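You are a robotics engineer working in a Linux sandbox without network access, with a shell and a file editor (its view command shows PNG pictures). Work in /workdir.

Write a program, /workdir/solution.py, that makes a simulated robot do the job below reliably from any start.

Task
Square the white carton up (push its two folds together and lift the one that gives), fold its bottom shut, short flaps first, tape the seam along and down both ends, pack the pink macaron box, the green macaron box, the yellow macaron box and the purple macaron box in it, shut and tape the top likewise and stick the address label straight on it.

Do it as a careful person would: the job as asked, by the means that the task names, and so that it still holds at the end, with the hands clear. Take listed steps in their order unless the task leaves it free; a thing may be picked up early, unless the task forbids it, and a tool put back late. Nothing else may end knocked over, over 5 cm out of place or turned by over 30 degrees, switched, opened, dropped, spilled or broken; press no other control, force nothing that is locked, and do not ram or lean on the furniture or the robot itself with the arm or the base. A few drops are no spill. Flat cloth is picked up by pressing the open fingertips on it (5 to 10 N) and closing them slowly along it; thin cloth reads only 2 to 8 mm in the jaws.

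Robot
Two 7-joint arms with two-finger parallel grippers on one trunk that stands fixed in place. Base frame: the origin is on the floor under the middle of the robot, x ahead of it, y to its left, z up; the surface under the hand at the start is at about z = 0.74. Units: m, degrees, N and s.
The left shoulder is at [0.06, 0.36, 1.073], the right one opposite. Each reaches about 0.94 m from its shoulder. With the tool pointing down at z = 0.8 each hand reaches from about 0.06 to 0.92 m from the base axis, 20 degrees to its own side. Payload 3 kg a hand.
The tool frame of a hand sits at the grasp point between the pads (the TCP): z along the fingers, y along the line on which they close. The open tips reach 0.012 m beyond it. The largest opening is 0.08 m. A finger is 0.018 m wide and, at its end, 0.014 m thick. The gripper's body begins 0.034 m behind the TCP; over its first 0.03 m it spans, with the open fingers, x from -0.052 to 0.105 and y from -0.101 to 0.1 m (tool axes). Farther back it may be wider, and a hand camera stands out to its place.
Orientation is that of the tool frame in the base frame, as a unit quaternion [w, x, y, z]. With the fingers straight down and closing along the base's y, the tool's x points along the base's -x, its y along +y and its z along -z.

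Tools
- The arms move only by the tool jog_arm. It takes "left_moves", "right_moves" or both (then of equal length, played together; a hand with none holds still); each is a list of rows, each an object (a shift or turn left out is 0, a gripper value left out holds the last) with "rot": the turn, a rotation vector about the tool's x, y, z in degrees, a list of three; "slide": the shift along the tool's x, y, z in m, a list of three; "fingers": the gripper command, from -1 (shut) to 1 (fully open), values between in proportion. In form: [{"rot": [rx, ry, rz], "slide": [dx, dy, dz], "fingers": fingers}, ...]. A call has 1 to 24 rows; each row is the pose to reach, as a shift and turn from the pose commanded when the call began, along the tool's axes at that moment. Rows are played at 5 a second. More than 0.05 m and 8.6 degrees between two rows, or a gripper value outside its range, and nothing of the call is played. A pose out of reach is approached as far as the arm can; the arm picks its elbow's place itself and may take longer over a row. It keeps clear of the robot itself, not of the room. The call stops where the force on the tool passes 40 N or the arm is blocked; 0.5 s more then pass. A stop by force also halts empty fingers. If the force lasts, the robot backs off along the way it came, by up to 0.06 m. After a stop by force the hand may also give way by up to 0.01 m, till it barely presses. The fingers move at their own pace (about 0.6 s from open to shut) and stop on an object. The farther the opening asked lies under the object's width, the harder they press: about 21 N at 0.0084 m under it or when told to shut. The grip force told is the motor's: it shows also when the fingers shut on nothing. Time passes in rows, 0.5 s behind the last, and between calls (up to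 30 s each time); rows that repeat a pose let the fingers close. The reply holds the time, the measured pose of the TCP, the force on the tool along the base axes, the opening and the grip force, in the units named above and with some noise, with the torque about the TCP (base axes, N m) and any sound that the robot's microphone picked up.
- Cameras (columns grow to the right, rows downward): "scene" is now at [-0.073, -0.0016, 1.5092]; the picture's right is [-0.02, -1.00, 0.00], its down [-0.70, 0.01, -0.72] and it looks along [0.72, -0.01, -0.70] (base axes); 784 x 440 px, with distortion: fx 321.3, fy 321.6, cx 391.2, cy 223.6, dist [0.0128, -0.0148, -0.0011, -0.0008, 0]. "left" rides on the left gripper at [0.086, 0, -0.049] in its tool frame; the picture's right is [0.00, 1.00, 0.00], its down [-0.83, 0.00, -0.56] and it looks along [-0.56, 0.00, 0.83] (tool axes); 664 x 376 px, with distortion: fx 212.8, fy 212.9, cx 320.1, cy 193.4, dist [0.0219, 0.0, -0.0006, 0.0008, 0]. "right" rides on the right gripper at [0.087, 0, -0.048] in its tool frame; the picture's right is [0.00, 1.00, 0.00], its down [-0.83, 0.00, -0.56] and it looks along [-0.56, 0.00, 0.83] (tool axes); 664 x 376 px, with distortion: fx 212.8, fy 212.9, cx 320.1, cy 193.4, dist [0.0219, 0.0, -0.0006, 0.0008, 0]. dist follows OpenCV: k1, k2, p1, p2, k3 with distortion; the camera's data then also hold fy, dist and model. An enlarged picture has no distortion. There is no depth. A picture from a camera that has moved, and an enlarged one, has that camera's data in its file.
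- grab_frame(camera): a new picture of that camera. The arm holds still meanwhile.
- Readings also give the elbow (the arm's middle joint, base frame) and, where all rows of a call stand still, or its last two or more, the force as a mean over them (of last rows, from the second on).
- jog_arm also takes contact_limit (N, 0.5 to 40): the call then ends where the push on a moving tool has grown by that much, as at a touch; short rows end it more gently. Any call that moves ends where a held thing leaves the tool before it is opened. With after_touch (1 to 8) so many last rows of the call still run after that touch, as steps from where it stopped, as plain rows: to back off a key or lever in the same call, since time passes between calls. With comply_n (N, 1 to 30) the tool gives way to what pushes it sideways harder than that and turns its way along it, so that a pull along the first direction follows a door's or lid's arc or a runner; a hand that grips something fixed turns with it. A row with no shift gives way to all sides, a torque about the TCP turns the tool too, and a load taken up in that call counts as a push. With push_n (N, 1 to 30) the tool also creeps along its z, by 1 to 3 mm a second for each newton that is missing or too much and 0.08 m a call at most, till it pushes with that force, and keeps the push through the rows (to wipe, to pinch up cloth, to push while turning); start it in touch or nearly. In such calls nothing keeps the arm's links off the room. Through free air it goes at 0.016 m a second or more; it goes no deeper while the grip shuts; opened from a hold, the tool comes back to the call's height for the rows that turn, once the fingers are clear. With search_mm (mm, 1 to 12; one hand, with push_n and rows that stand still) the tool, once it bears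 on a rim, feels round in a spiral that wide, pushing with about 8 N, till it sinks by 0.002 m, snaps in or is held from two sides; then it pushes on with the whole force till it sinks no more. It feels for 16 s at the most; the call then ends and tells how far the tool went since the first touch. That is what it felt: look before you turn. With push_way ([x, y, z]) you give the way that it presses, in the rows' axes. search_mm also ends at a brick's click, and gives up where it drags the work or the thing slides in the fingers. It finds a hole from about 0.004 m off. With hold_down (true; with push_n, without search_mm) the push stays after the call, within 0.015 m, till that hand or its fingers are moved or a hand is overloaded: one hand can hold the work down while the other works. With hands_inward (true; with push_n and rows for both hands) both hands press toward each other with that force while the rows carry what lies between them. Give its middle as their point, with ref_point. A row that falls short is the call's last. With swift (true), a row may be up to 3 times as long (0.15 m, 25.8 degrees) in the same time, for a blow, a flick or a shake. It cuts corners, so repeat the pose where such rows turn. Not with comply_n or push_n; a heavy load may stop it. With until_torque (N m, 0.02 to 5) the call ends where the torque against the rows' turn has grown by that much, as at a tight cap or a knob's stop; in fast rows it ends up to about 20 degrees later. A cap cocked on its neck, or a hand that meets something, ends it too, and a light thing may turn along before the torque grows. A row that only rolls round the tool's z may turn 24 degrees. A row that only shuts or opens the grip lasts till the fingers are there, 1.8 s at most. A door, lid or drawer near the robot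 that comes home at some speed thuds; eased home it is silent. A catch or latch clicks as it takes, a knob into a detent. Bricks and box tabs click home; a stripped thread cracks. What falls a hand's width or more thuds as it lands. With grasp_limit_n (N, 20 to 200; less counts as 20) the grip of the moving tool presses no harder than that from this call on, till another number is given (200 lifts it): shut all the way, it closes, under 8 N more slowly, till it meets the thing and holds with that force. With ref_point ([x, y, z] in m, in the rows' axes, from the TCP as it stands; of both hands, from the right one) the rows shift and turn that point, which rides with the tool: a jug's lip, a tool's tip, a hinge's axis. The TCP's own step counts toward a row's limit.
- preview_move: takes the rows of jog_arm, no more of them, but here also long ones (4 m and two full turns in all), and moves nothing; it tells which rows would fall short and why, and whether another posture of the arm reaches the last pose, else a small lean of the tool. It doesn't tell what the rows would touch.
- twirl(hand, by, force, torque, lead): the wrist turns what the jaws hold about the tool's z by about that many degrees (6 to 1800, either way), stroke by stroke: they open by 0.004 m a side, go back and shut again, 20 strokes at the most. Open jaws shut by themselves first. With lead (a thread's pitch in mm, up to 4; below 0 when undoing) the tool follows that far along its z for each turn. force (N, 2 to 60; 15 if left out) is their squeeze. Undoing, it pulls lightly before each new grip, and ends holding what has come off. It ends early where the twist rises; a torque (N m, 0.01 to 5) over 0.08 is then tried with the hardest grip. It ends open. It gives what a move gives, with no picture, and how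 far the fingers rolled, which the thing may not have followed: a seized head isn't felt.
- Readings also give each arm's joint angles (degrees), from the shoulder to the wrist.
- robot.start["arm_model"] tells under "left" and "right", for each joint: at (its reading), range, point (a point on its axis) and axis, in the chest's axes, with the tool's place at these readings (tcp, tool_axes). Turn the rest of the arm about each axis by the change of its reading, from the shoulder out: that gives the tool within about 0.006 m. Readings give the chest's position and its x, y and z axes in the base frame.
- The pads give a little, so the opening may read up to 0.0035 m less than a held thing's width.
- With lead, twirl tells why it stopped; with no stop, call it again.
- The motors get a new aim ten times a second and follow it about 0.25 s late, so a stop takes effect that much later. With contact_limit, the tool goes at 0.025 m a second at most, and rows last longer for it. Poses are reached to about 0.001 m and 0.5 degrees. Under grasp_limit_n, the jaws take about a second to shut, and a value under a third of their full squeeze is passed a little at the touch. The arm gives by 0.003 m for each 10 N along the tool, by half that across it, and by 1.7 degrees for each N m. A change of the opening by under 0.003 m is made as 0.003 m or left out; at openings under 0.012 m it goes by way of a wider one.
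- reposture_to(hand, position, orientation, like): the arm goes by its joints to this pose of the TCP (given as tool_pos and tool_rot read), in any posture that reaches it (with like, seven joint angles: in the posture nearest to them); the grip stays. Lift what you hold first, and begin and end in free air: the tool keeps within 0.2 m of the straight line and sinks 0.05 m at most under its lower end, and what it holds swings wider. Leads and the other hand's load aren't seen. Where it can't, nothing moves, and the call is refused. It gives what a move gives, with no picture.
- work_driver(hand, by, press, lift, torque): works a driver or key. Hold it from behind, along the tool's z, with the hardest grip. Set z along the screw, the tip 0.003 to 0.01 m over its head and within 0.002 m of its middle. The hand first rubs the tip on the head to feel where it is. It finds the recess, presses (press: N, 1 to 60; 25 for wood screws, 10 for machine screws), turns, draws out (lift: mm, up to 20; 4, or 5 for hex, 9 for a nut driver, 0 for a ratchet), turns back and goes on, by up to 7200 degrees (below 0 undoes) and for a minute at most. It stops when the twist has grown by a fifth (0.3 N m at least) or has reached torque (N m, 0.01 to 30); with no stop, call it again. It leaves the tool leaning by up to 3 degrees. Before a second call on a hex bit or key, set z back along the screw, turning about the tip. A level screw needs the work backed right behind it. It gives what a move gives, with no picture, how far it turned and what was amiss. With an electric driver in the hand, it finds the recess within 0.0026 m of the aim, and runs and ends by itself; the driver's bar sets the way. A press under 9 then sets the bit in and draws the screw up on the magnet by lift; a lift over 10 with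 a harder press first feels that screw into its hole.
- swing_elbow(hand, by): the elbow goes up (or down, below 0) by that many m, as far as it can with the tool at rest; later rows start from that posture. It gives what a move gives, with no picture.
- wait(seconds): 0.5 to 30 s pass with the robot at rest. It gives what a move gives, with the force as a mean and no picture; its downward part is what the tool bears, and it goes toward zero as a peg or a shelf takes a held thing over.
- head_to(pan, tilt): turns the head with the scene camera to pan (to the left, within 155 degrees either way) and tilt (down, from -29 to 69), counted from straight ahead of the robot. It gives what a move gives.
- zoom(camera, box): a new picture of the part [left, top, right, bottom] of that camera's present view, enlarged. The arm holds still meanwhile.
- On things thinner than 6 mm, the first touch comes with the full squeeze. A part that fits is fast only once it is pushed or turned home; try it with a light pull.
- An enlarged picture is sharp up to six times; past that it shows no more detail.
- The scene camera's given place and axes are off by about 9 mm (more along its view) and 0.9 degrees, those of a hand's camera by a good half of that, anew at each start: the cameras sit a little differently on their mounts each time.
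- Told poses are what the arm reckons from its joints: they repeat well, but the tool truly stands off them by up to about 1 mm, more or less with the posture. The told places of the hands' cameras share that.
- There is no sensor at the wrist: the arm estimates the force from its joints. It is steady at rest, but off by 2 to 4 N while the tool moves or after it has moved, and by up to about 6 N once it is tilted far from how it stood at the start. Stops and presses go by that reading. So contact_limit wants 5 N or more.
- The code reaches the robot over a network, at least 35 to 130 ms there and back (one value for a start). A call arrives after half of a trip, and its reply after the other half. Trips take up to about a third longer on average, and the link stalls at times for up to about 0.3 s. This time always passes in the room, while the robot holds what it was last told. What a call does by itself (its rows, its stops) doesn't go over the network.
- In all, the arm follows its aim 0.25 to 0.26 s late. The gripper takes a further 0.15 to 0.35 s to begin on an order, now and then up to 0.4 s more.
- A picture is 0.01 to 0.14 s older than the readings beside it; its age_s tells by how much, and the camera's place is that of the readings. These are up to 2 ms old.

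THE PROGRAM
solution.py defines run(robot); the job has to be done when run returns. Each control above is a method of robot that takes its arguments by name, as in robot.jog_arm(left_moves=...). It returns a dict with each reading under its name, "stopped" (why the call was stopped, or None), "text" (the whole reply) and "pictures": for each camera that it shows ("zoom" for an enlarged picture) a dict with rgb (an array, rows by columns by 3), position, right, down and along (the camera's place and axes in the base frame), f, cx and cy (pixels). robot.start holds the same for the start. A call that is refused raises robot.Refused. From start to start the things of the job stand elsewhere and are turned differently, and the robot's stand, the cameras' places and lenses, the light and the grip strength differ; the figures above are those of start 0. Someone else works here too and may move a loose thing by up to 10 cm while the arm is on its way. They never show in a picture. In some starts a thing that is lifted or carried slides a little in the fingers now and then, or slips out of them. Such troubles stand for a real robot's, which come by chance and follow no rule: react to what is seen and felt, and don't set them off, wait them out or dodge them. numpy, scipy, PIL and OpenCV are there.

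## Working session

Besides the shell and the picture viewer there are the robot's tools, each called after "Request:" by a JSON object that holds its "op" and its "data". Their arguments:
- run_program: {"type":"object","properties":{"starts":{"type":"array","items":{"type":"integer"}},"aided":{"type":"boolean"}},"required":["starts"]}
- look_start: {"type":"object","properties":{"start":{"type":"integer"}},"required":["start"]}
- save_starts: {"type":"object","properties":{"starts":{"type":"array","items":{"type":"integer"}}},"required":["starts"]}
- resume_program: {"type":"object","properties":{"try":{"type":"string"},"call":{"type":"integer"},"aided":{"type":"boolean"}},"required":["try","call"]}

Start 0 reads:
time: 0.0
left_tool_pos: [0.3365, 0.6762, 1.0005]
left_tool_rot: [0.0, 0.0, 1.0, 0.0]
left_contact_force: [0.0, 0.0, 0.0]
left_torque: [0.0, 0.0, 0.0]
left_opening: 0.0799
left_gripper_force: 0.0
left_joint angles: [-49.6, -16.5, 0.9, 147.9, 0.3, 48.6, -49.0]
left_elbow: [0.054, 0.3508, 1.3993]
right_tool_pos: [0.5235, -0.1521, 1.0162]
right_tool_rot: [0.001, -0.001, 1.0, 0.0]
right_contact_force: [0.0, 0.0, 0.0]
right_torque: [0.0, 0.0, 0.0]
right_opening: 0.0799
right_gripper_force: 0.1
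right_joint angles: [19.7, -3.1, 4.4, 130.8, 0.2, 52.1, 23.9]
right_elbow: [0.119, -0.3319, 1.393]
chest position: [-0.0, -0.0, 1.073]
chest axes: [[1.0, 0.0004, 0.0], [-0.0004, 1.0, 0.0], [0.0, 0.0, 1.0]]
head pan, tilt: [-1.0, 44.3]
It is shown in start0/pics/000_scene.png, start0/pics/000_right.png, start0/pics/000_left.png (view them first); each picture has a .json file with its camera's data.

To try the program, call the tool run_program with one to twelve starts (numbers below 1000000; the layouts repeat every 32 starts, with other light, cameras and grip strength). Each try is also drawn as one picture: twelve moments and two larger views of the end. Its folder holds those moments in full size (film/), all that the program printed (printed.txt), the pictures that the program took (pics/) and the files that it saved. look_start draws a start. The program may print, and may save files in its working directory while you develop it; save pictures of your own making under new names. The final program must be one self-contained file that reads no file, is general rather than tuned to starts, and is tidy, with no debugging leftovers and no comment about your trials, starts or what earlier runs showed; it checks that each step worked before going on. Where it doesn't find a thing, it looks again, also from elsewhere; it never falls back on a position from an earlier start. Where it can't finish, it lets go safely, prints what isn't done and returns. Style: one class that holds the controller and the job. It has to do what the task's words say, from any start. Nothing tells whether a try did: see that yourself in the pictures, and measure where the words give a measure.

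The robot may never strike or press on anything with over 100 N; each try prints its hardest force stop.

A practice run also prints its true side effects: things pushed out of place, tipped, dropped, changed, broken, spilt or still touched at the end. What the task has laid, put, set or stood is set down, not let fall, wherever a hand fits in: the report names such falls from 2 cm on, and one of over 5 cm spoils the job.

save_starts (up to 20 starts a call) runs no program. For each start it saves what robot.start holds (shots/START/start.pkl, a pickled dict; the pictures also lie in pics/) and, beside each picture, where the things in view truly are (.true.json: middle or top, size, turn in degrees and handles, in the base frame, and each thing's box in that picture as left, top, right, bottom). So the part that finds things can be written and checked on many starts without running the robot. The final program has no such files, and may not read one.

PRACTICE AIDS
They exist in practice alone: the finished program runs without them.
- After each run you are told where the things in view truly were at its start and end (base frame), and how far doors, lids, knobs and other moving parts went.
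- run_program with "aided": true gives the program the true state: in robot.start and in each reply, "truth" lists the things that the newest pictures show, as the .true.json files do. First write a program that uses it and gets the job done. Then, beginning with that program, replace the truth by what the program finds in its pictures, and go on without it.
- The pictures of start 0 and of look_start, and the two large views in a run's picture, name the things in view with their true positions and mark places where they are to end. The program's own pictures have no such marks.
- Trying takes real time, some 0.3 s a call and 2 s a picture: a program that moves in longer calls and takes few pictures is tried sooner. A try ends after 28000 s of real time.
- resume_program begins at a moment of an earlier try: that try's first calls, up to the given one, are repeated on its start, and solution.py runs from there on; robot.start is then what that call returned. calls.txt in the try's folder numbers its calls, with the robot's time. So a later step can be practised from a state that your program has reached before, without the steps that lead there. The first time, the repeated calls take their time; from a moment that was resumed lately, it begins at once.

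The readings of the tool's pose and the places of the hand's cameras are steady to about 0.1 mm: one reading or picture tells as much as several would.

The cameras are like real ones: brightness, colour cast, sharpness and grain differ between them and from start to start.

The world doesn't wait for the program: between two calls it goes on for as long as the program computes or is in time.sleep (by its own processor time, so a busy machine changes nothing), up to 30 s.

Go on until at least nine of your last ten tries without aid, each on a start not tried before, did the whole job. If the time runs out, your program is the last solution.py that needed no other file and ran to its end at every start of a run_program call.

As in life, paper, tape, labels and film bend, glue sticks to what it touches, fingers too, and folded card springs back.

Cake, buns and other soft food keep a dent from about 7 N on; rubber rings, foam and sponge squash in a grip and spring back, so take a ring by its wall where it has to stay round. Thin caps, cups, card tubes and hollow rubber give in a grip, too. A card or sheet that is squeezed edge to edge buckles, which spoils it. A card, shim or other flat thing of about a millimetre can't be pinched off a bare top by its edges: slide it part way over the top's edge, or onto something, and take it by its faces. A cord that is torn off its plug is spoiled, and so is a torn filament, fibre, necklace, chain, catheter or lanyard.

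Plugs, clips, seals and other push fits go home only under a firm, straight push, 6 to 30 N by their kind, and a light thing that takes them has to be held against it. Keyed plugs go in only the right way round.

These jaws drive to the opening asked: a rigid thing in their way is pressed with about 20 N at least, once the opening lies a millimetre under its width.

```bash
cd /workdir; ls -laR . | head -50; nproc; free -g; python3 -V
```

```text
.:
total 16
drwxr-xr-x  4 agent agent 4096 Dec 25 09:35 .
drwxr-xr-x 22 root  root  4096 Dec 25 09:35 ..
drwxr-xr-x  2 agent agent 4096 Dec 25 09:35 pics
drwxr-xr-x  3 agent agent 4096 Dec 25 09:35 start0

./pics:
total 8
drwxr-xr-x 2 agent agent 4096 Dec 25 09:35 .
drwxr-xr-x 4 agent agent 4096 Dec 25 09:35 ..

./start0:
total 12
drwxr-xr-x 3 agent agent 4096 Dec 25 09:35 .
drwxr-xr-x 4 agent agent 4096 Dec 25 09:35 ..
drwxr-xr-x 2 agent agent 4096 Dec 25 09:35 pics

./start0/pics:
total 1264
drwxr-xr-x 2 agent agent   4096 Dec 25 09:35 .
drwxr-xr-x 3 agent agent   4096 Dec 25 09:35 ..
-rw-r--r-- 1 agent agent    269 Jan  1  1970 000_left.json
-rw-r--r-- 1 agent agent 383457 Jan  1  1970 000_left.png
-rw-r--r-- 1 agent agent    270 Jan  1  1970 000_right.json
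-rw-r--r-- 1 agent agent 398348 Jan  1  1970 000_right.png
-rw-r--r-- 1 agent agent    280 Jan  1  1970 000_scene.json
-rw-r--r-- 1 agent agent 484720 Jan  1  1970 000_scene.png
2
               total        used        free      shared  buff/cache   available
Mem:               3           0           3           0           0           3
Swap:              0           0           0
Python 3.13.15
```

View /workdir/start0/pics/000_scene.png

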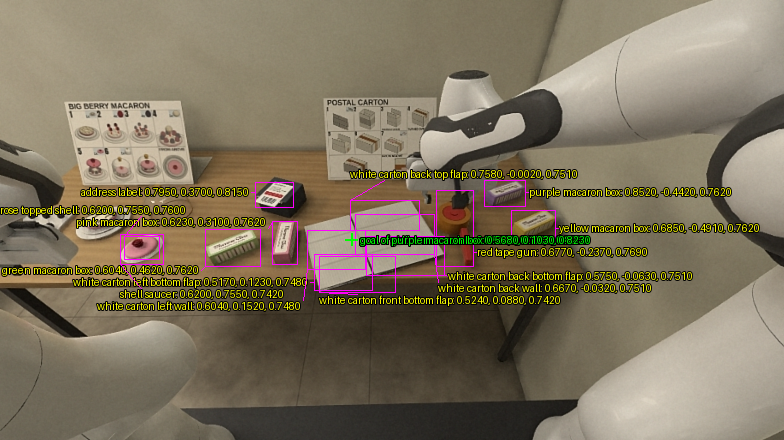

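View /workdir/start0/pics/000_right.png

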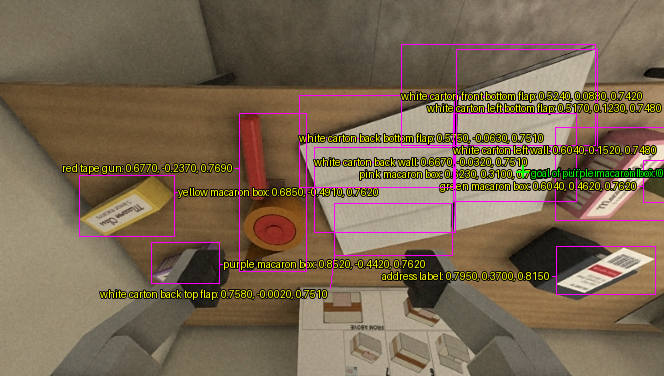

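View /workdir/start0/pics/000_left.png

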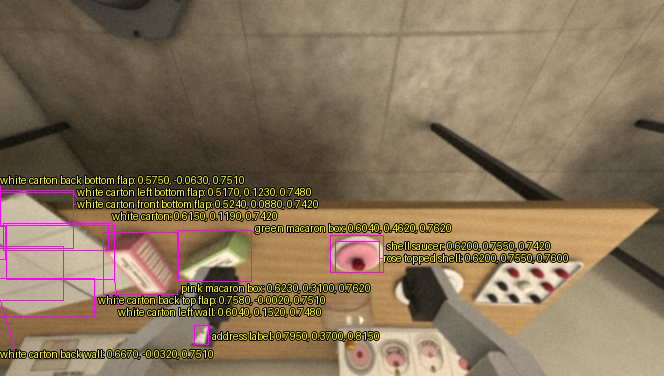

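Request:
{"op": "save_starts", "data": {"starts": [0,1,2,3,4,5,6,7,8,9,10,11,12,13,14,15]}}

```text
shots/0: start.pkl, pics/000_scene.true.json, pics/000_right.true.json, pics/000_left.true.json
shots/1: start.pkl, pics/000_scene.true.json, pics/000_right.true.json, pics/000_left.true.json
shots/2: start.pkl, pics/000_scene.true.json, pics/000_right.true.json, pics/000_left.true.json
shots/3: start.pkl, pics/000_scene.true.json, pics/000_right.true.json, pics/000_left.true.json
shots/4: start.pkl, pics/000_scene.true.json, pics/000_right.true.json, pics/000_left.true.json
shots/5: start.pkl, pics/000_scene.true.json, pics/000_right.true.json, pics/000_left.true.json
shots/6: start.pkl, pics/000_scene.true.json, pics/000_right.true.json, pics/000_left.true.json
shots/7: start.pkl, pics/000_scene.true.json, pics/000_right.true.json, pics/000_left.true.json
shots/8: start.pkl, pics/000_scene.true.json, pics/000_right.true.json, pics/000_left.true.json
shots/9: start.pkl, pics/000_scene.true.json, pics/000_right.true.json, pics/000_left.true.json
shots/10: start.pkl, pics/000_scene.true.json, pics/000_right.true.json, pics/000_left.true.json
shots/11: start.pkl, pics/000_scene.true.json, pics/000_right.true.json, pics/000_left.true.json
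shots/12: start.pkl, pics/000_scene.true.json, pics/000_right.true.json, pics/000_left.true.json
shots/13: start.pkl, pics/000_scene.true.json, pics/000_right.true.json, pics/000_left.true.json
shots/14: start.pkl, pics/000_scene.true.json, pics/000_right.true.json, pics/000_left.true.json
shots/15: start.pkl, pics/000_scene.true.json, pics/000_right.true.json, pics/000_left.true.json
```

```bash
cd /workdir; cat start0/pics/*.json; ls -R shots | head -40; pip list 2>/dev/null
```

```text
{"position": [0.2492, 0.676, 1.049], "right": [0.0007, 1.0, 0.0003], "down": [0.8267, -0.0008, 0.5626], "along": [0.5626, -0.0002, -0.8267], "f": 212.8, "cx": 320.1, "cy": 193.4, "fy": 212.9, "dist": [0.0219, 0.0, -0.0006, 0.0008, 0], "model": "radial", "age_s": 0.021}{"position": [0.4375, -0.1523, 1.0645], "right": [-0.0013, 1.0, 0.0002], "down": [0.8255, 0.001, 0.5644], "along": [0.5644, 0.0009, -0.8255], "f": 212.8, "cx": 320.1, "cy": 193.4, "fy": 212.9, "dist": [0.0219, 0.0, -0.0006, 0.0008, 0], "model": "radial", "age_s": 0.022}{"position": [-0.073, -0.0016, 1.5092], "right": [-0.0166, -0.9999, 0.0], "down": [-0.6982, 0.0116, -0.7158], "along": [0.7157, -0.0119, -0.6983], "f": 321.3, "cx": 391.2, "cy": 223.6, "fy": 321.6, "dist": [0.0128, -0.0148, -0.0011, -0.0008, 0], "model": "radial", "age_s": 0.039}shots:
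0
1
10
11
12
13
14
15
2
3
4
5
6
7
8
9

shots/0:
pics
start.pkl

shots/0/pics:
000_left.json
000_left.png
000_left.true.json
000_right.json
000_right.png
000_right.true.json
000_scene.json
000_scene.png
000_scene.true.json

shots/1:
pics
start.pkl

shots/1/pics:
000_left.json
000_left.png
```

```bash
cd /workdir; python3 -c "
import json,pickle
for c in ['scene','right','left']:
    d=json.load(open(f'shots/0/pics/000_{c}.true.json'))
    print(c, type(d))
    if isinstance(d,dict):
        for k,v in d.items():
            if isinstance(v,list):
                for x in v: print('  ',x)
            else: print(k,v)
    else:
        for x in d: print('  ',x)
s=pickle.load(open('shots/0/start.pkl','rb'))
for k,v in s.items():
    if k!='pictures': print(k,':',v)
print({k:{kk:(vv.shape if hasattr(vv,'shape') and vv.ndim>1 else vv) for kk,vv in v.items()} for k,v in s['pictures'].items()})
import numpy, scipy, cv2, PIL
print(numpy.__version__, scipy.__version__, cv2.__version__, PIL.__version__)
"; python3 -c "import matplotlib; print(matplotlib.__version__)"; python3 -c "import mujoco"
```

```text
scene <class 'dict'>
time_s 0.0
   {'name': 'white carton', 'centre': [0.615, 0.119, 0.742], 'size': [0.23, 0.111, 0.004], 'yaw': -71.0, 'tilt': 0, 'foot_top_z': [0.74, 0.743]}
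   {'name': 'pink macaron box', 'centre': [0.623, 0.31, 0.762], 'size': [0.138, 0.047, 0.045], 'yaw': -176.0, 'tilt': 0, 'foot_top_z': [0.74, 0.785], 'box': [272, 221, 297, 264]}
   {'name': 'white carton inside', 'top': [0.568, 0.103, 0.823], 'size': [0.218, 0.148], 'yaw': -71.0}
   {'name': 'green macaron box', 'centre': [0.604, 0.462, 0.762], 'size': [0.138, 0.047, 0.045], 'yaw': -57.0, 'tilt': 0, 'foot_top_z': [0.74, 0.785], 'box': [205, 229, 260, 266]}
   {'name': 'yellow macaron box', 'centre': [0.685, -0.491, 0.762], 'size': [0.138, 0.047, 0.045], 'yaw': -63.0, 'tilt': 0, 'foot_top_z': [0.74, 0.785], 'box': [511, 210, 555, 242]}
   {'name': 'purple macaron box', 'centre': [0.852, -0.442, 0.762], 'size': [0.138, 0.047, 0.045], 'yaw': 114.0, 'tilt': 0, 'foot_top_z': [0.74, 0.785], 'box': [484, 180, 525, 206]}
   {'name': 'address label', 'centre': [0.795, 0.37, 0.815], 'size': [0.076, 0.114, 0.0], 'yaw': -111.0, 'tilt': 0, 'foot_top_z': [0.814, 0.816], 'box': [255, 182, 293, 207]}
   {'name': 'white carton back bottom flap', 'centre': [0.575, -0.063, 0.751], 'handles': [[0.557, -0.109, 0.751]], 'moves': 'turns', 'axis': [0.32, -0.95, 0.0], 'pivot': [0.614, -0.05, 0.751], 'now': 0.0, 'shut_open': [90.0, 0.0], 'box': [366, 236, 444, 275]}
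   {'name': 'red tape gun', 'centre': [0.677, -0.237, 0.769], 'size': [0.307, 0.125, 0.058], 'yaw': -3.0, 'tilt': 0, 'foot_top_z': [0.74, 0.798], 'handles': [[0.583, -0.249, 0.769]], 'box': [436, 190, 473, 266]}
   {'name': 'white carton back wall', 'centre': [0.667, -0.032, 0.751], 'moves': 'turns', 'axis': [-0.95, -0.32, 0.0], 'pivot': [0.703, -0.141, 0.749], 'now': 178.0, 'shut_open': [90.0, 0.0], 'box': [355, 214, 434, 254]}
   {'name': 'white carton front bottom flap', 'centre': [0.524, 0.088, 0.742], 'handles': [[0.482, 0.113, 0.742]], 'moves': 'turns', 'axis': [-0.32, 0.95, 0.0], 'pivot': [0.563, 0.101, 0.742], 'now': 0.0, 'shut_open': [90.0, 0.0], 'box': [319, 256, 395, 292]}
   {'name': 'white carton left bottom flap', 'centre': [0.517, 0.123, 0.748], 'handles': [[0.494, 0.088, 0.749]], 'moves': 'turns', 'axis': [0.32, -0.95, 0.03], 'pivot': [0.555, 0.136, 0.748], 'now': 0.0, 'shut_open': [90.0, 0.0], 'box': [314, 254, 372, 290]}
   {'name': 'white carton back top flap', 'centre': [0.758, -0.002, 0.751], 'handles': [[0.788, 0.009, 0.751]], 'moves': 'turns', 'axis': [-0.32, 0.95, 0.0], 'pivot': [0.719, -0.015, 0.751], 'now': 0.0, 'shut_open': [90.0, 0.0], 'box': [350, 200, 419, 230]}
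   {'name': 'rose topped shell', 'centre': [0.62, 0.755, 0.76], 'size': [0.091, 0.091, 0.033], 'yaw': -90.0, 'tilt': 0, 'foot_top_z': [0.744, 0.777], 'box': [124, 236, 159, 259]}
   {'name': 'shell saucer', 'centre': [0.62, 0.755, 0.742], 'size': [0.116, 0.116, 0.004], 'yaw': -90.0, 'tilt': 0, 'foot_top_z': [0.74, 0.744], 'box': [120, 234, 163, 264]}
   {'name': 'white carton left wall', 'centre': [0.604, 0.152, 0.748], 'moves': 'turns', 'axis': [-0.95, -0.32, 0.0], 'pivot': [0.63, 0.077, 0.749], 'now': 2.0, 'shut_open': [90.0, 0.0], 'box': [307, 230, 365, 269]}
right <class 'dict'>
time_s 0.0
   {'name': 'white carton', 'centre': [0.615, 0.119, 0.742], 'size': [0.23, 0.111, 0.004], 'yaw': -71.0, 'tilt': 0, 'foot_top_z': [0.74, 0.743]}
   {'name': 'pink macaron box', 'centre': [0.623, 0.31, 0.762], 'size': [0.138, 0.047, 0.045], 'yaw': -176.0, 'tilt': 0, 'foot_top_z': [0.74, 0.785], 'box': [555, 127, 676, 220]}
   {'name': 'white carton inside', 'top': [0.568, 0.103, 0.823], 'size': [0.218, 0.148], 'yaw': -71.0}
   {'name': 'green macaron box', 'centre': [0.604, 0.462, 0.762], 'size': [0.138, 0.047, 0.045], 'yaw': -57.0, 'tilt': 0, 'foot_top_z': [0.74, 0.785], 'box': [643, 160, 676, 202]}
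   {'name': 'yellow macaron box', 'centre': [0.685, -0.491, 0.762], 'size': [0.138, 0.047, 0.045], 'yaw': -63.0, 'tilt': 0, 'foot_top_z': [0.74, 0.785], 'box': [79, 175, 174, 236]}
   {'name': 'purple macaron box', 'centre': [0.852, -0.442, 0.762], 'size': [0.138, 0.047, 0.045], 'yaw': 114.0, 'tilt': 0, 'foot_top_z': [0.74, 0.785], 'box': [151, 242, 219, 283]}
   {'name': 'address label', 'centre': [0.795, 0.37, 0.815], 'size': [0.076, 0.114, 0.0], 'yaw': -111.0, 'tilt': 0, 'foot_top_z': [0.814, 0.816], 'box': [556, 246, 655, 294]}
   {'name': 'white carton back bottom flap', 'centre': [0.575, -0.063, 0.751], 'handles': [[0.557, -0.109, 0.751]], 'moves': 'turns', 'axis': [0.32, -0.95, 0.0], 'pivot': [0.614, -0.05, 0.751], 'now': 0.0, 'shut_open': [90.0, 0.0], 'box': [299, 95, 454, 187]}
   {'name': 'red tape gun', 'centre': [0.677, -0.237, 0.769], 'size': [0.307, 0.125, 0.058], 'yaw': -3.0, 'tilt': 0, 'foot_top_z': [0.74, 0.798], 'handles': [[0.583, -0.249, 0.769]], 'box': [239, 113, 306, 271]}
   {'name': 'white carton back wall', 'centre': [0.667, -0.032, 0.751], 'moves': 'turns', 'axis': [-0.95, -0.32, 0.0], 'pivot': [0.703, -0.141, 0.749], 'now': 178.0, 'shut_open': [90.0, 0.0], 'box': [314, 147, 455, 232]}
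   {'name': 'white carton front bottom flap', 'centre': [0.524, 0.088, 0.742], 'handles': [[0.482, 0.113, 0.742]], 'moves': 'turns', 'axis': [-0.32, 0.95, 0.0], 'pivot': [0.563, 0.101, 0.742], 'now': 0.0, 'shut_open': [90.0, 0.0], 'box': [401, 44, 595, 145]}
   {'name': 'white carton left bottom flap', 'centre': [0.517, 0.123, 0.748], 'handles': [[0.494, 0.088, 0.749]], 'moves': 'turns', 'axis': [0.32, -0.95, 0.03], 'pivot': [0.555, 0.136, 0.748], 'now': 0.0, 'shut_open': [90.0, 0.0], 'box': [456, 49, 597, 150]}
   {'name': 'white carton back top flap', 'centre': [0.758, -0.002, 0.751], 'handles': [[0.788, 0.009, 0.751]], 'moves': 'turns', 'axis': [-0.32, 0.95, 0.0], 'pivot': [0.719, -0.015, 0.751], 'now': 0.0, 'shut_open': [90.0, 0.0], 'box': [334, 203, 452, 255]}
   {'name': 'rose topped shell', 'centre': [0.62, 0.755, 0.76], 'size': [0.091, 0.091, 0.033], 'yaw': -90.0, 'tilt': 0, 'foot_top_z': [0.744, 0.777]}
   {'name': 'shell saucer', 'centre': [0.62, 0.755, 0.742], 'size': [0.116, 0.116, 0.004], 'yaw': -90.0, 'tilt': 0, 'foot_top_z': [0.74, 0.744]}
   {'name': 'white carton left wall', 'centre': [0.604, 0.152, 0.748], 'moves': 'turns', 'axis': [-0.95, -0.32, 0.0], 'pivot': [0.63, 0.077, 0.749], 'now': 2.0, 'shut_open': [90.0, 0.0], 'box': [453, 113, 576, 201]}
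left <class 'dict'>
time_s 0.0
   {'name': 'white carton', 'centre': [0.615, 0.119, 0.742], 'size': [0.23, 0.111, 0.004], 'yaw': -71.0, 'tilt': 0, 'foot_top_z': [0.74, 0.743], 'box': [3, 223, 108, 250]}
   {'name': 'pink macaron box', 'centre': [0.623, 0.31, 0.762], 'size': [0.138, 0.047, 0.045], 'yaw': -176.0, 'tilt': 0, 'foot_top_z': [0.74, 0.785], 'box': [103, 232, 177, 294]}
   {'name': 'white carton inside', 'top': [0.568, 0.103, 0.823], 'size': [0.218, 0.148], 'yaw': -71.0}
   {'name': 'green macaron box', 'centre': [0.604, 0.462, 0.762], 'size': [0.138, 0.047, 0.045], 'yaw': -57.0, 'tilt': 0, 'foot_top_z': [0.74, 0.785], 'box': [178, 230, 251, 281]}
   {'name': 'yellow macaron box', 'centre': [0.685, -0.491, 0.762], 'size': [0.138, 0.047, 0.045], 'yaw': -63.0, 'tilt': 0, 'foot_top_z': [0.74, 0.785]}
   {'name': 'purple macaron box', 'centre': [0.852, -0.442, 0.762], 'size': [0.138, 0.047, 0.045], 'yaw': 114.0, 'tilt': 0, 'foot_top_z': [0.74, 0.785]}
   {'name': 'address label', 'centre': [0.795, 0.37, 0.815], 'size': [0.076, 0.114, 0.0], 'yaw': -111.0, 'tilt': 0, 'foot_top_z': [0.814, 0.816], 'box': [194, 325, 208, 344]}
   {'name': 'white carton back bottom flap', 'centre': [0.575, -0.063, 0.751], 'handles': [[0.557, -0.109, 0.751]], 'moves': 'turns', 'axis': [0.32, -0.95, 0.0], 'pivot': [0.614, -0.05, 0.751], 'now': 0.0, 'shut_open': [90.0, 0.0], 'box': [-33, 226, 5, 259]}
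   {'name': 'red tape gun', 'centre': [0.677, -0.237, 0.769], 'size': [0.307, 0.125, 0.058], 'yaw': -3.0, 'tilt': 0, 'foot_top_z': [0.74, 0.798], 'handles': [[0.583, -0.249, 0.769]]}
   {'name': 'white carton back wall', 'centre': [0.667, -0.032, 0.751], 'moves': 'turns', 'axis': [-0.95, -0.32, 0.0], 'pivot': [0.703, -0.141, 0.749], 'now': 178.0, 'shut_open': [90.0, 0.0], 'box': [-34, 246, 63, 300]}
   {'name': 'white carton front bottom flap', 'centre': [0.524, 0.088, 0.742], 'handles': [[0.482, 0.113, 0.742]], 'moves': 'turns', 'axis': [-0.32, 0.95, 0.0], 'pivot': [0.563, 0.101, 0.742], 'now': 0.0, 'shut_open': [90.0, 0.0], 'box': [-33, 190, 73, 225]}
   {'name': 'white carton left bottom flap', 'centre': [0.517, 0.123, 0.748], 'handles': [[0.494, 0.088, 0.749]], 'moves': 'turns', 'axis': [0.32, -0.95, 0.03], 'pivot': [0.555, 0.136, 0.748], 'now': 0.0, 'shut_open': [90.0, 0.0], 'box': [-33, 192, 73, 248]}
   {'name': 'white carton back top flap', 'centre': [0.758, -0.002, 0.751], 'handles': [[0.788, 0.009, 0.751]], 'moves': 'turns', 'axis': [-0.32, 0.95, 0.0], 'pivot': [0.719, -0.015, 0.751], 'now': 0.0, 'shut_open': [90.0, 0.0], 'box': [-13, 278, 94, 316]}
   {'name': 'rose topped shell', 'centre': [0.62, 0.755, 0.76], 'size': [0.091, 0.091, 0.033], 'yaw': -90.0, 'tilt': 0, 'foot_top_z': [0.744, 0.777], 'box': [335, 241, 379, 272]}
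   {'name': 'shell saucer', 'centre': [0.62, 0.755, 0.742], 'size': [0.116, 0.116, 0.004], 'yaw': -90.0, 'tilt': 0, 'foot_top_z': [0.74, 0.744], 'box': [330, 235, 383, 272]}
   {'name': 'white carton left wall', 'centre': [0.604, 0.152, 0.748], 'moves': 'turns', 'axis': [-0.95, -0.32, 0.0], 'pivot': [0.63, 0.077, 0.749], 'now': 2.0, 'shut_open': [90.0, 0.0], 'box': [6, 225, 114, 279]}
stopped : None
text : time: 0.0
left_tool_pos: [0.3365, 0.6762, 1.0005]
left_tool_rot: [0.0, 0.0, 1.0, 0.0]
left_contact_force: [0.0, 0.0, 0.0]
left_torque: [0.0, 0.0, 0.0]
left_opening: 0.0799
left_gripper_force: 0.0
left_joint angles: [-49.6, -16.5, 0.9, 147.9, 0.3, 48.6, -49.0]
left_elbow: [0.054, 0.3508, 1.3993]
right_tool_pos: [0.5235, -0.1521, 1.0162]
right_tool_rot: [0.001, -0.001, 1.0, 0.0]
right_contact_force: [0.0, 0.0, 0.0]
right_torque: [0.0, 0.0, 0.0]
right_opening: 0.0799
right_gripper_force: 0.1
right_joint angles: [19.7, -3.1, 4.4, 130.8, 0.2, 52.1, 23.9]
right_elbow: [0.119, -0.3319, 1.393]
chest position: [-0.0, -0.0, 1.073]
chest axes: [[1.0, 0.0004, 0.0], [-0.0004, 1.0, 0.0], [0.0, 0.0, 1.0]]
head pan, tilt: [-1.0, 44.3]
time : 0.0
left_tool_pos : [0.3365, 0.6762, 1.0005]
left_tool_rot : [0.0, 0.0, 1.0, 0.0]
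left_contact_force : [0.0, 0.0, 0.0]
left_torque : [0.0, 0.0, 0.0]
left_opening : 0.0799
left_gripper_force : 0.0
left_joint angles : [-49.6, -16.5, 0.9, 147.9, 0.3, 48.6, -49.0]
left_elbow : [0.054, 0.3508, 1.3993]
right_tool_pos : [0.5235, -0.1521, 1.0162]
right_tool_rot : [0.001, -0.001, 1.0, 0.0]
right_contact_force : [0.0, 0.0, 0.0]
right_torque : [0.0, 0.0, 0.0]
right_opening : 0.0799
right_gripper_force : 0.1
right_joint angles : [19.7, -3.1, 4.4, 130.8, 0.2, 52.1, 23.9]
right_elbow : [0.119, -0.3319, 1.393]
chest position : [-0.0, -0.0, 1.073]
chest axes : [[1.0, 0.0004, 0.0], [-0.0004, 1.0, 0.0], [0.0, 0.0, 1.0]]
head pan, tilt : [-1.0, 44.3]
arm_model : {'left': {'at': [-49.65, -16.51, 0.86, 147.9, 0.32, 48.6, -49.05], 'range': [[-164.0, 164.0], [-99.0, 99.0], [-164.0, 164.0], [6.0, 174.0], [-164.0, 164.0], [-33.0, 179.0], [-209.0, 119.0]], 'point': [[0.06, 0.36, 0.0], [0.06, 0.36, 0.0], [0.0018, 0.2916, 0.303], [0.054, 0.351, 0.3264], [0.279, 0.6095, 0.1344], [0.279, 0.6095, 0.1344], [0.3367, 0.6759, 0.0275]], 'axis': [[0.0, 0.0, -1.0], [-0.7621, 0.6475, 0.0], [0.184, 0.2166, -0.9588], [-0.7527, 0.6584, 0.0043], [-0.4918, -0.5666, 0.6611], [-0.7551, 0.6556, 0.0], [-0.0002, -0.0002, 1.0]], 'slides': [False, False, False, False, False, False, False], 'tcp': [0.3367, 0.676, -0.0725], 'tool_axes': [[-1.0, 0.0001, -0.0001], [0.0001, 1.0, 0.0002], [0.0002, 0.0002, -1.0]]}, 'right': {'at': [19.69, -3.08, 4.44, 130.84, 0.23, 52.13, 23.9], 'range': [[-164.0, 164.0], [-99.0, 99.0], [-164.0, 164.0], [6.0, 174.0], [-164.0, 164.0], [-33.0, 179.0], [-209.0, 119.0]], 'point': [[0.06, -0.36, 0.0], [0.06, -0.36, 0.0], [0.044, -0.3657, 0.3155], [0.1192, -0.332, 0.32], [0.4426, -0.1879, 0.15], [0.4426, -0.1879, 0.15], [0.5232, -0.1522, 0.0432]], 'axis': [[0.0, 0.0, 1.0], [-0.337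, 0.9415, 0.0], [-0.0507, -0.0181, 0.9986], [-0.4088, 0.9126, -0.0042], [0.7225, 0.3208, -0.6124], [-0.4065, 0.9136, -0.001], [0.0021, -0.0002, -1.0]], 'slides': [False, False, False, False, False, False, False], 'tcp': [0.5235, -0.1522, -0.0568], 'tool_axes': [[-1.0, -0.0016, -0.0021], [-0.0016, 1.0, -0.0002], [0.0021, -0.0002, -1.0]]}}
{'scene': {'position': array([-0.073 , -0.0016,  1.5092]), 'right': array([-0.0166, -0.9999,  0.    ]), 'down': array([-0.6982,  0.0116, -0.7158]), 'along': array([ 0.7157, -0.0119, -0.6983]), 'f': 321.3, 'cx': 391.2, 'cy': 223.6, 'fy': 321.6, 'dist': array([ 0.0128, -0.0148, -0.0011, -0.0008,  0.    ]), 'model': 'radial', 'age_s': 0.039, 'rgb': (440, 784, 3)}, 'right': {'position': array([ 0.4375, -0.1523,  1.0645]), 'right': array([-1.3e-03,  1.0e+00,  2.0e-04]), 'down': array([0.8255, 0.001 , 0.5644]), 'along': array([ 0.5644,  0.0009, -0.8255]), 'f': 212.8, 'cx': 320.1, 'cy': 193.4, 'fy': 212.9, 'dist': array([ 0.0219,  0.    , -0.0006,  0.0008,  0.    ]), 'model': 'radial', 'age_s': 0.022, 'rgb': (376, 664, 3)}, 'left': {'position': array([0.2492, 0.676 , 1.049 ]), 'right': array([7.e-04, 1.e+00, 3.e-04]), 'down': array([ 8.267e-01, -8.000e-04,  5.626e-01]), 'along': array([ 5.626e-01, -2.000e-04, -8.267e-01]), 'f': 212.8, 'cx': 320.1, 'cy': 193.4, 'fy': 212.9, 'dist': array([ 0.0219,  0.    , -0.0006,  0.0008,  0.    ]), 'model': 'radial', 'age_s': 0.021, 'rgb': (376, 664, 3)}}
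2.3.5 1.16.1 4.12.0 12.3.0Traceback (most recent call last):
  File "<string>", line 1, in <module>
    import matplotlib; print(matplotlib.__version__)
    ^^^^^^^^^^^^^^^^^
ModuleNotFoundError: No module named 'matplotlib'
```

```bash
cd /workdir; python3 -c "
from PIL import Image
for k in range(2):
    im=Image.new('RGB',(784*2,440*4))
    for i in range(8):
        im.paste(Image.open(f'shots/{k*8+i}/pics/000_scene.png'),((i%2)*784,(i//2)*440))
    im.save(f'pics/m{k}.png')
"
```

```text
(no output)
```

View /workdir/pics/m0.png

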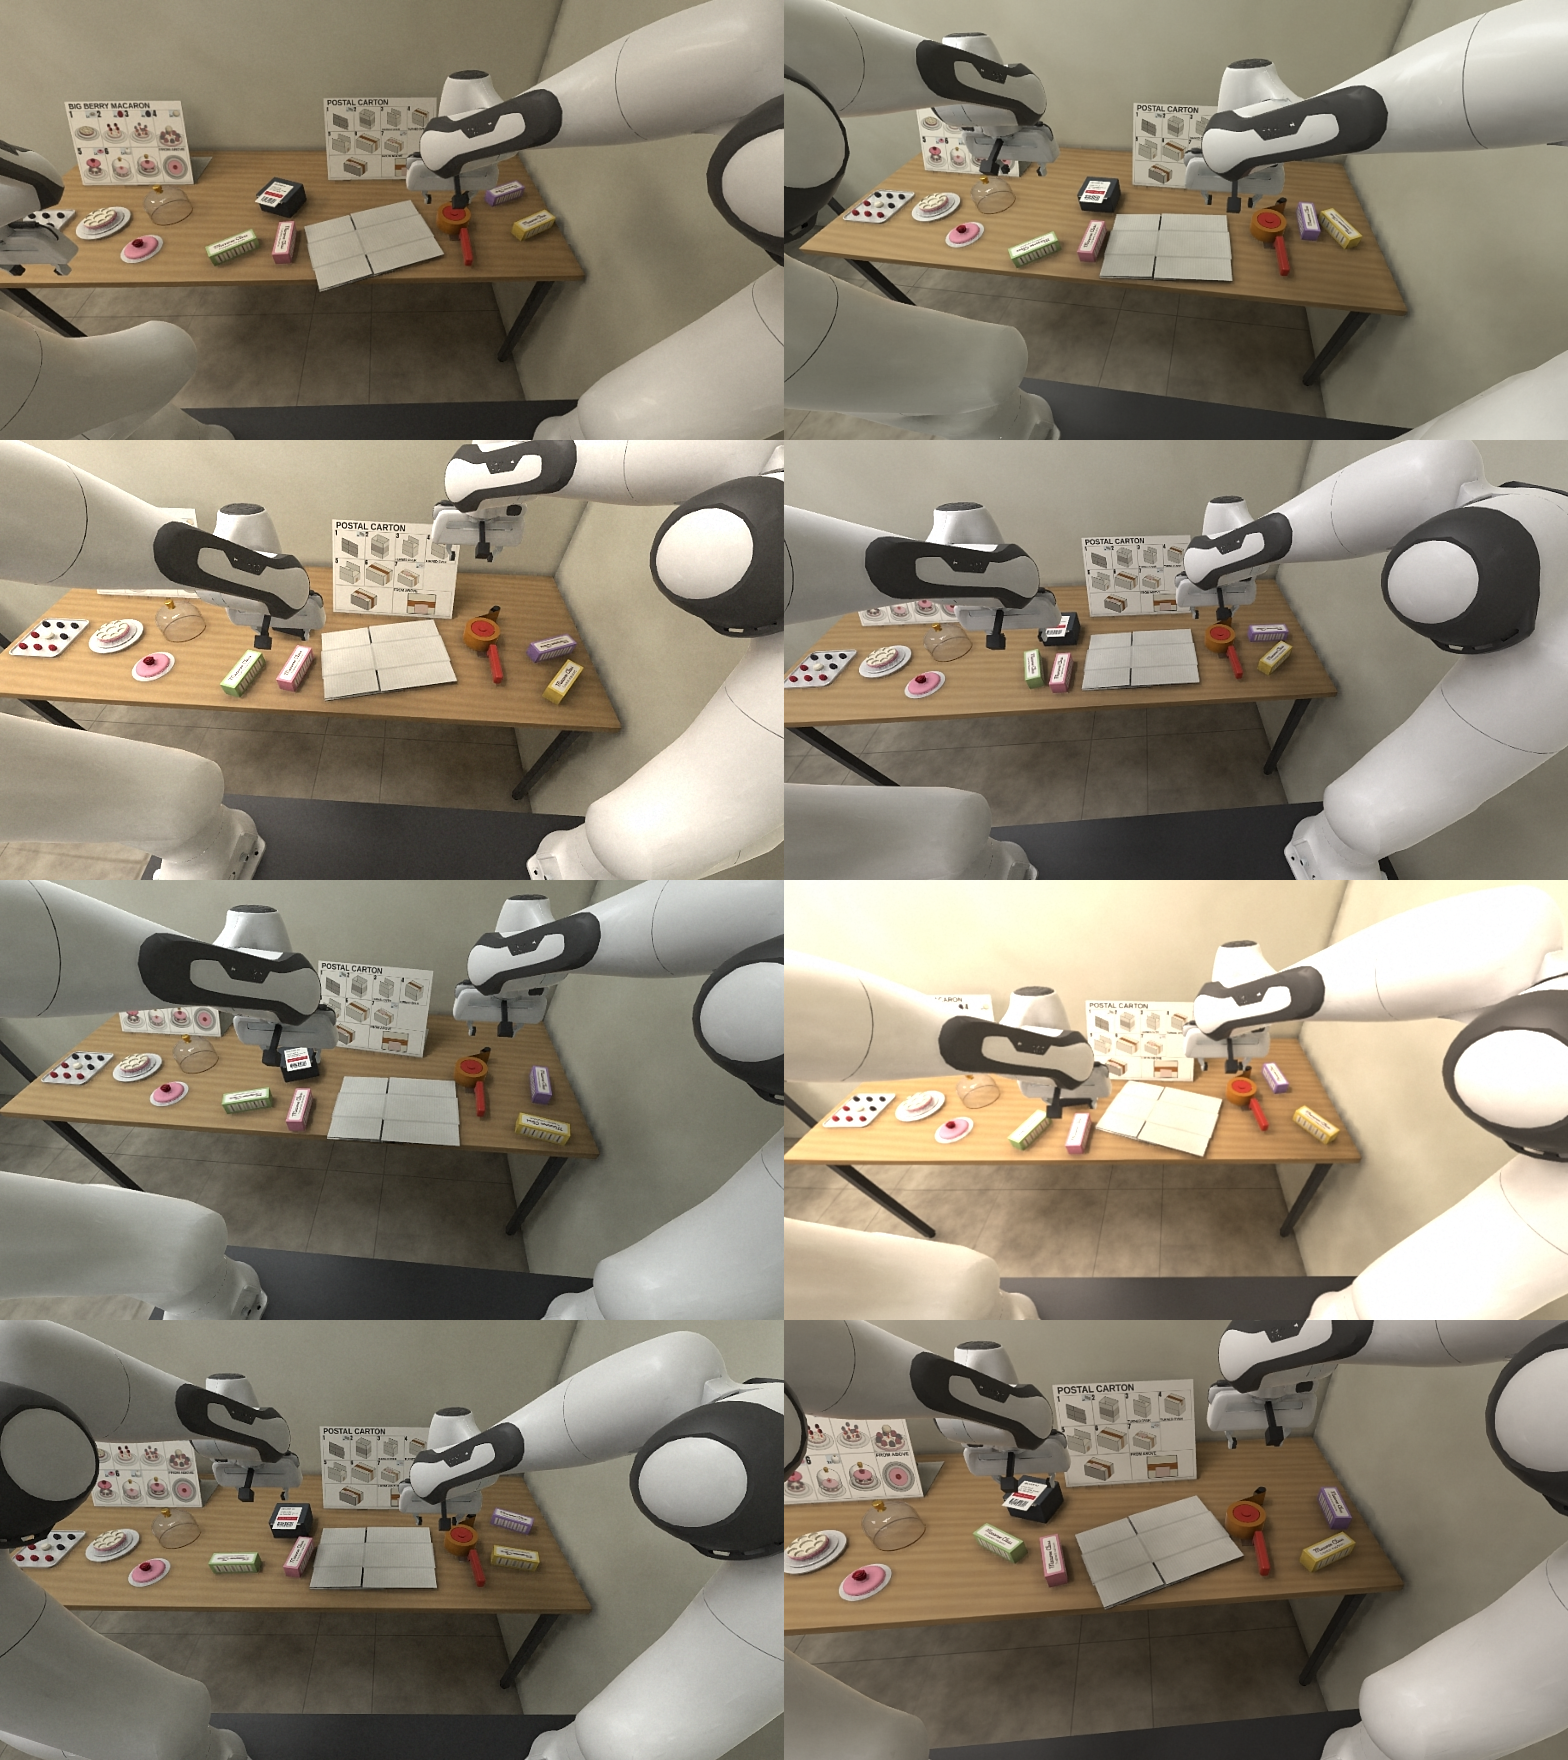

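View /workdir/pics/m1.png

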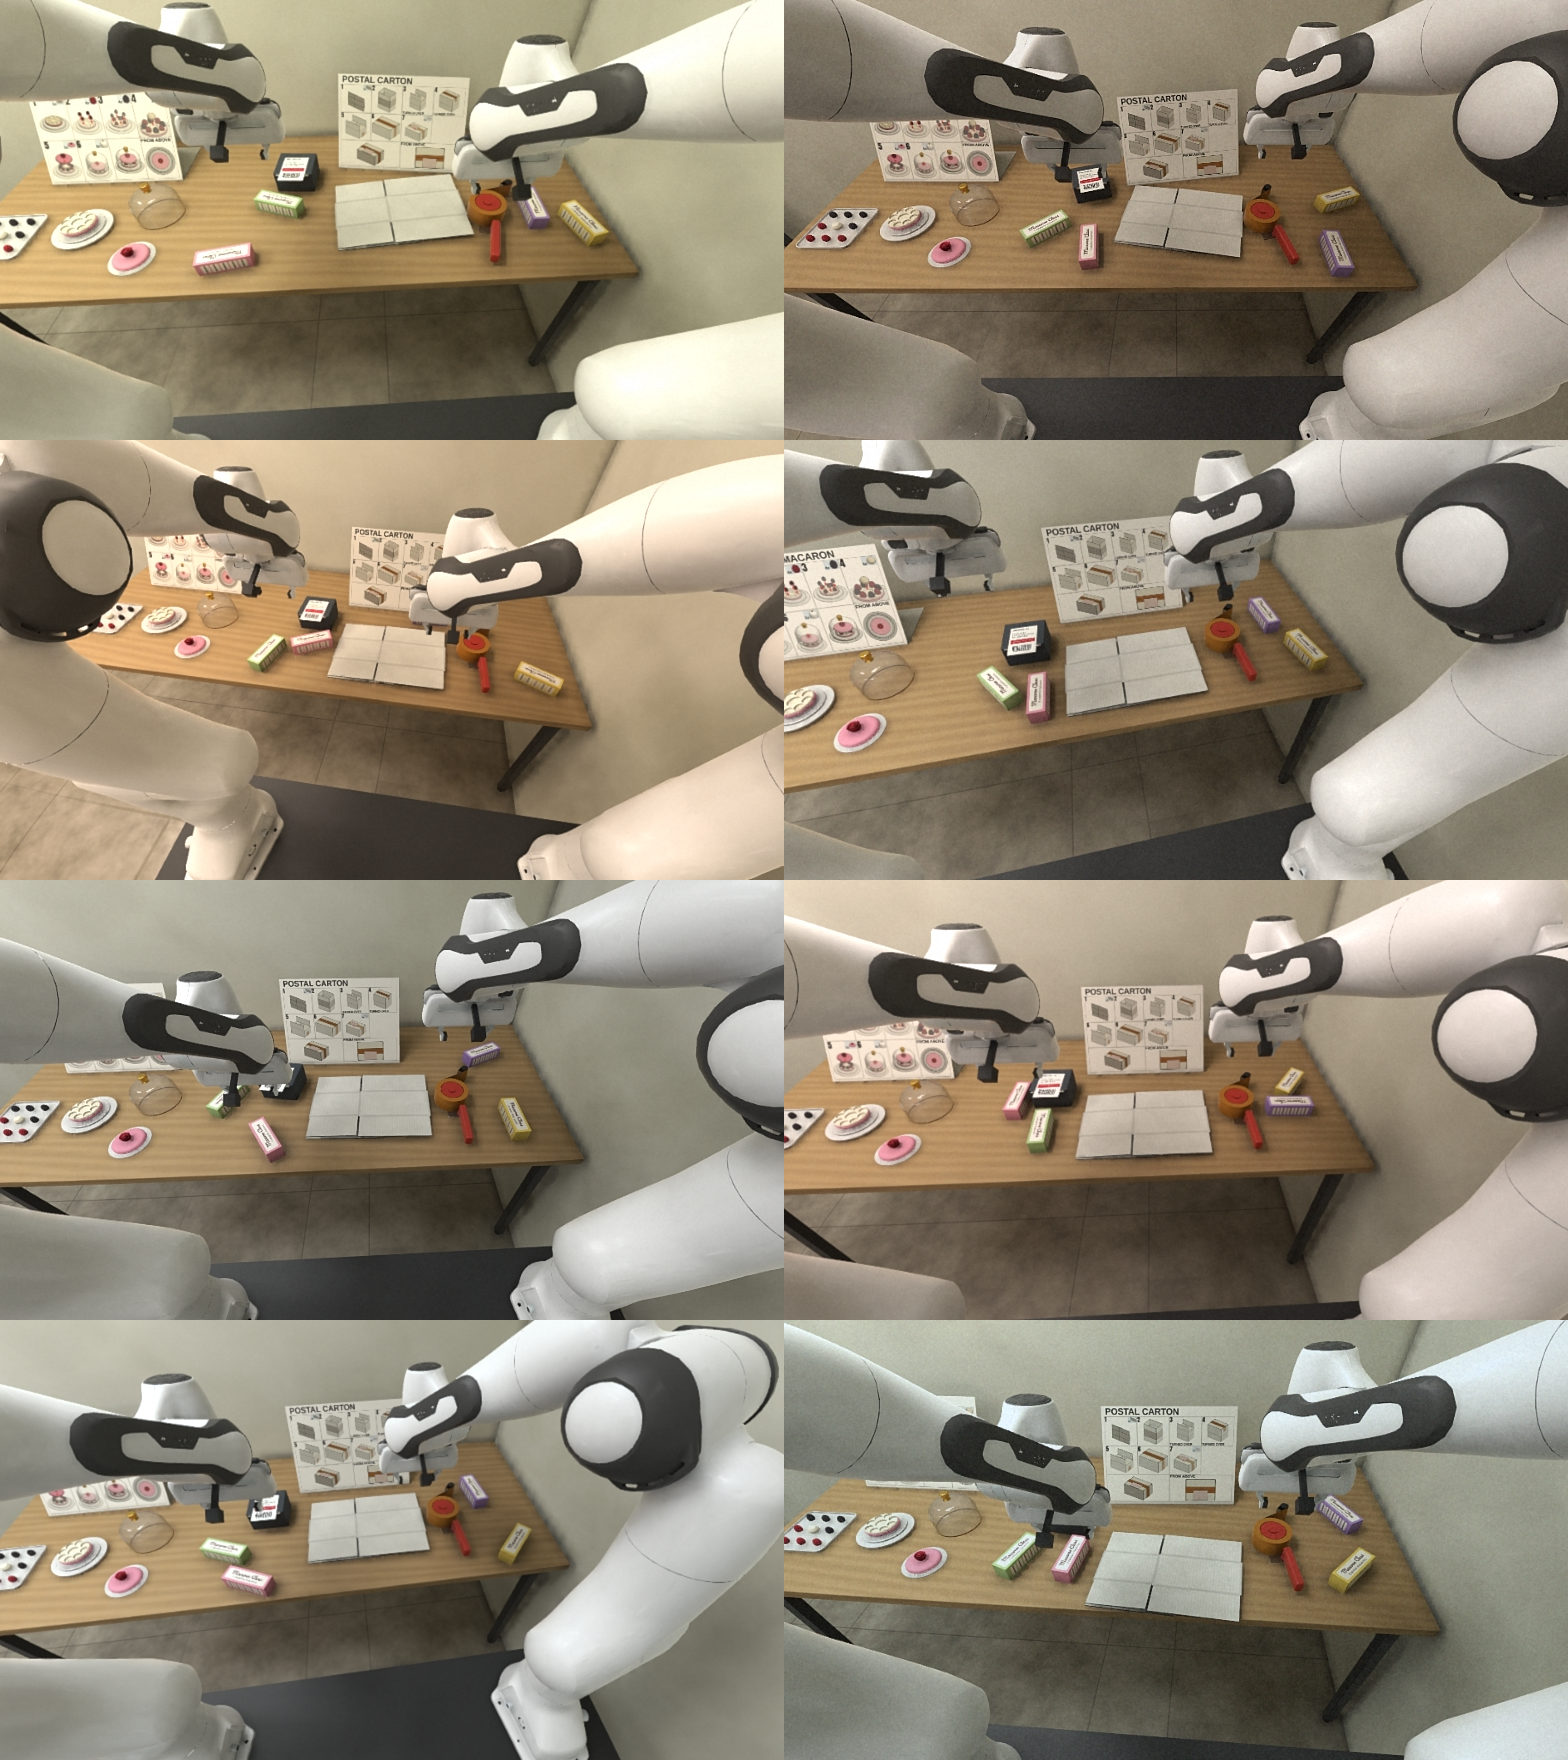

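```bash
cd /workdir; cat > solution.py <<'EOF'
import numpy as np
from PIL import Image
def run(robot):
    def z(name, cam, box):
        r = robot.zoom(camera=cam, box=box)
        p = r['pictures']['zoom']
        print(name, p['rgb'].shape, {k:v for k,v in p.items() if k!='rgb'})
        Image.fromarray(p['rgb']).save(name+'.png')
    print(robot.start.get('truth'))
    print([m for m in dir(robot) if not m.startswith('_')])
    z('sheet','scene',[290,90,410,190])
    z('gun','scene',[400,170,520,280])
    z('label','scene',[200,170,320,260])
    z('carton','scene',[290,185,450,275])
    z('rsheet','right',[200,250,664,376])
EOF
python3 -c "
import json
for s in range(16):
    d=json.load(open(f'shots/{s}/pics/000_scene.true.json'))
    k=[k for k in d if isinstance(d[k],list)][0]
    T={x['name']:x for x in d[k]}
    print(s,' | '.join(f\"{n.split()[0][:3]}{n.split()[-1][:3]} {T[n].get('centre',T[n].get('top'))[:3]} {T[n].get('yaw')}\" if n in T else '-' for n in ['white carton','red tape gun','address label','pink macaron box','green macaron box','yellow macaron box','purple macaron box']), T['white carton']['size'], T['white carton inside']['size'])
"
```

```text
0 whicar [0.615, 0.119, 0.742] -71.0 | redgun [0.677, -0.237, 0.769] -3.0 | addlab [0.795, 0.37, 0.815] -111.0 | pinbox [0.623, 0.31, 0.762] -176.0 | grebox [0.604, 0.462, 0.762] -57.0 | yelbox [0.685, -0.491, 0.762] -63.0 | purbox [0.852, -0.442, 0.762] 114.0 [0.23, 0.111, 0.004] [0.218, 0.148]
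1 whicar [0.596, 0.204, 0.742] -86.0 | redgun [0.664, -0.201, 0.769] 2.0 | addlab [0.755, 0.4, 0.815] -90.0 | pinbox [0.575, 0.362, 0.762] 1.0 | grebox [0.519, 0.527, 0.762] 130.0 | yelbox [0.721, -0.419, 0.762] 26.0 | purbox [0.745, -0.325, 0.762] -1.0 [0.23, 0.111, 0.004] [0.218, 0.148]
2 whicar [0.588, 0.138, 0.742] -77.0 | redgun [0.665, -0.256, 0.769] 0.0 | addlab [0.712, 0.384, 0.815] -105.0 | pinbox [0.527, 0.317, 0.762] -11.0 | grebox [0.498, 0.463, 0.762] -13.0 | yelbox [0.526, -0.461, 0.762] -39.0 | purbox [0.66, -0.462, 0.762] 112.0 [0.23, 0.111, 0.004] [0.218, 0.148]
3 whicar [0.695, 0.13, 0.742] -90.0 | redgun [0.714, -0.251, 0.769] 2.0 | addlab [0.805, 0.35, 0.815] -90.0 | pinbox [0.625, 0.312, 0.762] 1.0 | grebox [0.65, 0.408, 0.762] -164.0 | yelbox [0.643, -0.419, 0.762] -48.0 | purbox [0.776, -0.431, 0.762] 90.0 [0.23, 0.111, 0.004] [0.218, 0.148]Traceback (most recent call last):
  File "<string>", line 7, in <module>
    print(s,' | '.join(f"{n.split()[0][:3]}{n.split()[-1][:3]} {T[n].get('centre',T[n].get('top'))[:3]} {T[n].get('yaw')}" if n in T else '-' for n in ['white carton','red tape gun','address label','pink macaron box','green macaron box','yellow macaron box','purple macaron box']), T['white carton']['size'], T['white carton inside']['size'])
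                                                                                                                                                                                                                                                                                          ~^^^^^^^^^^^^^^^^
KeyError: 'white carton'
```

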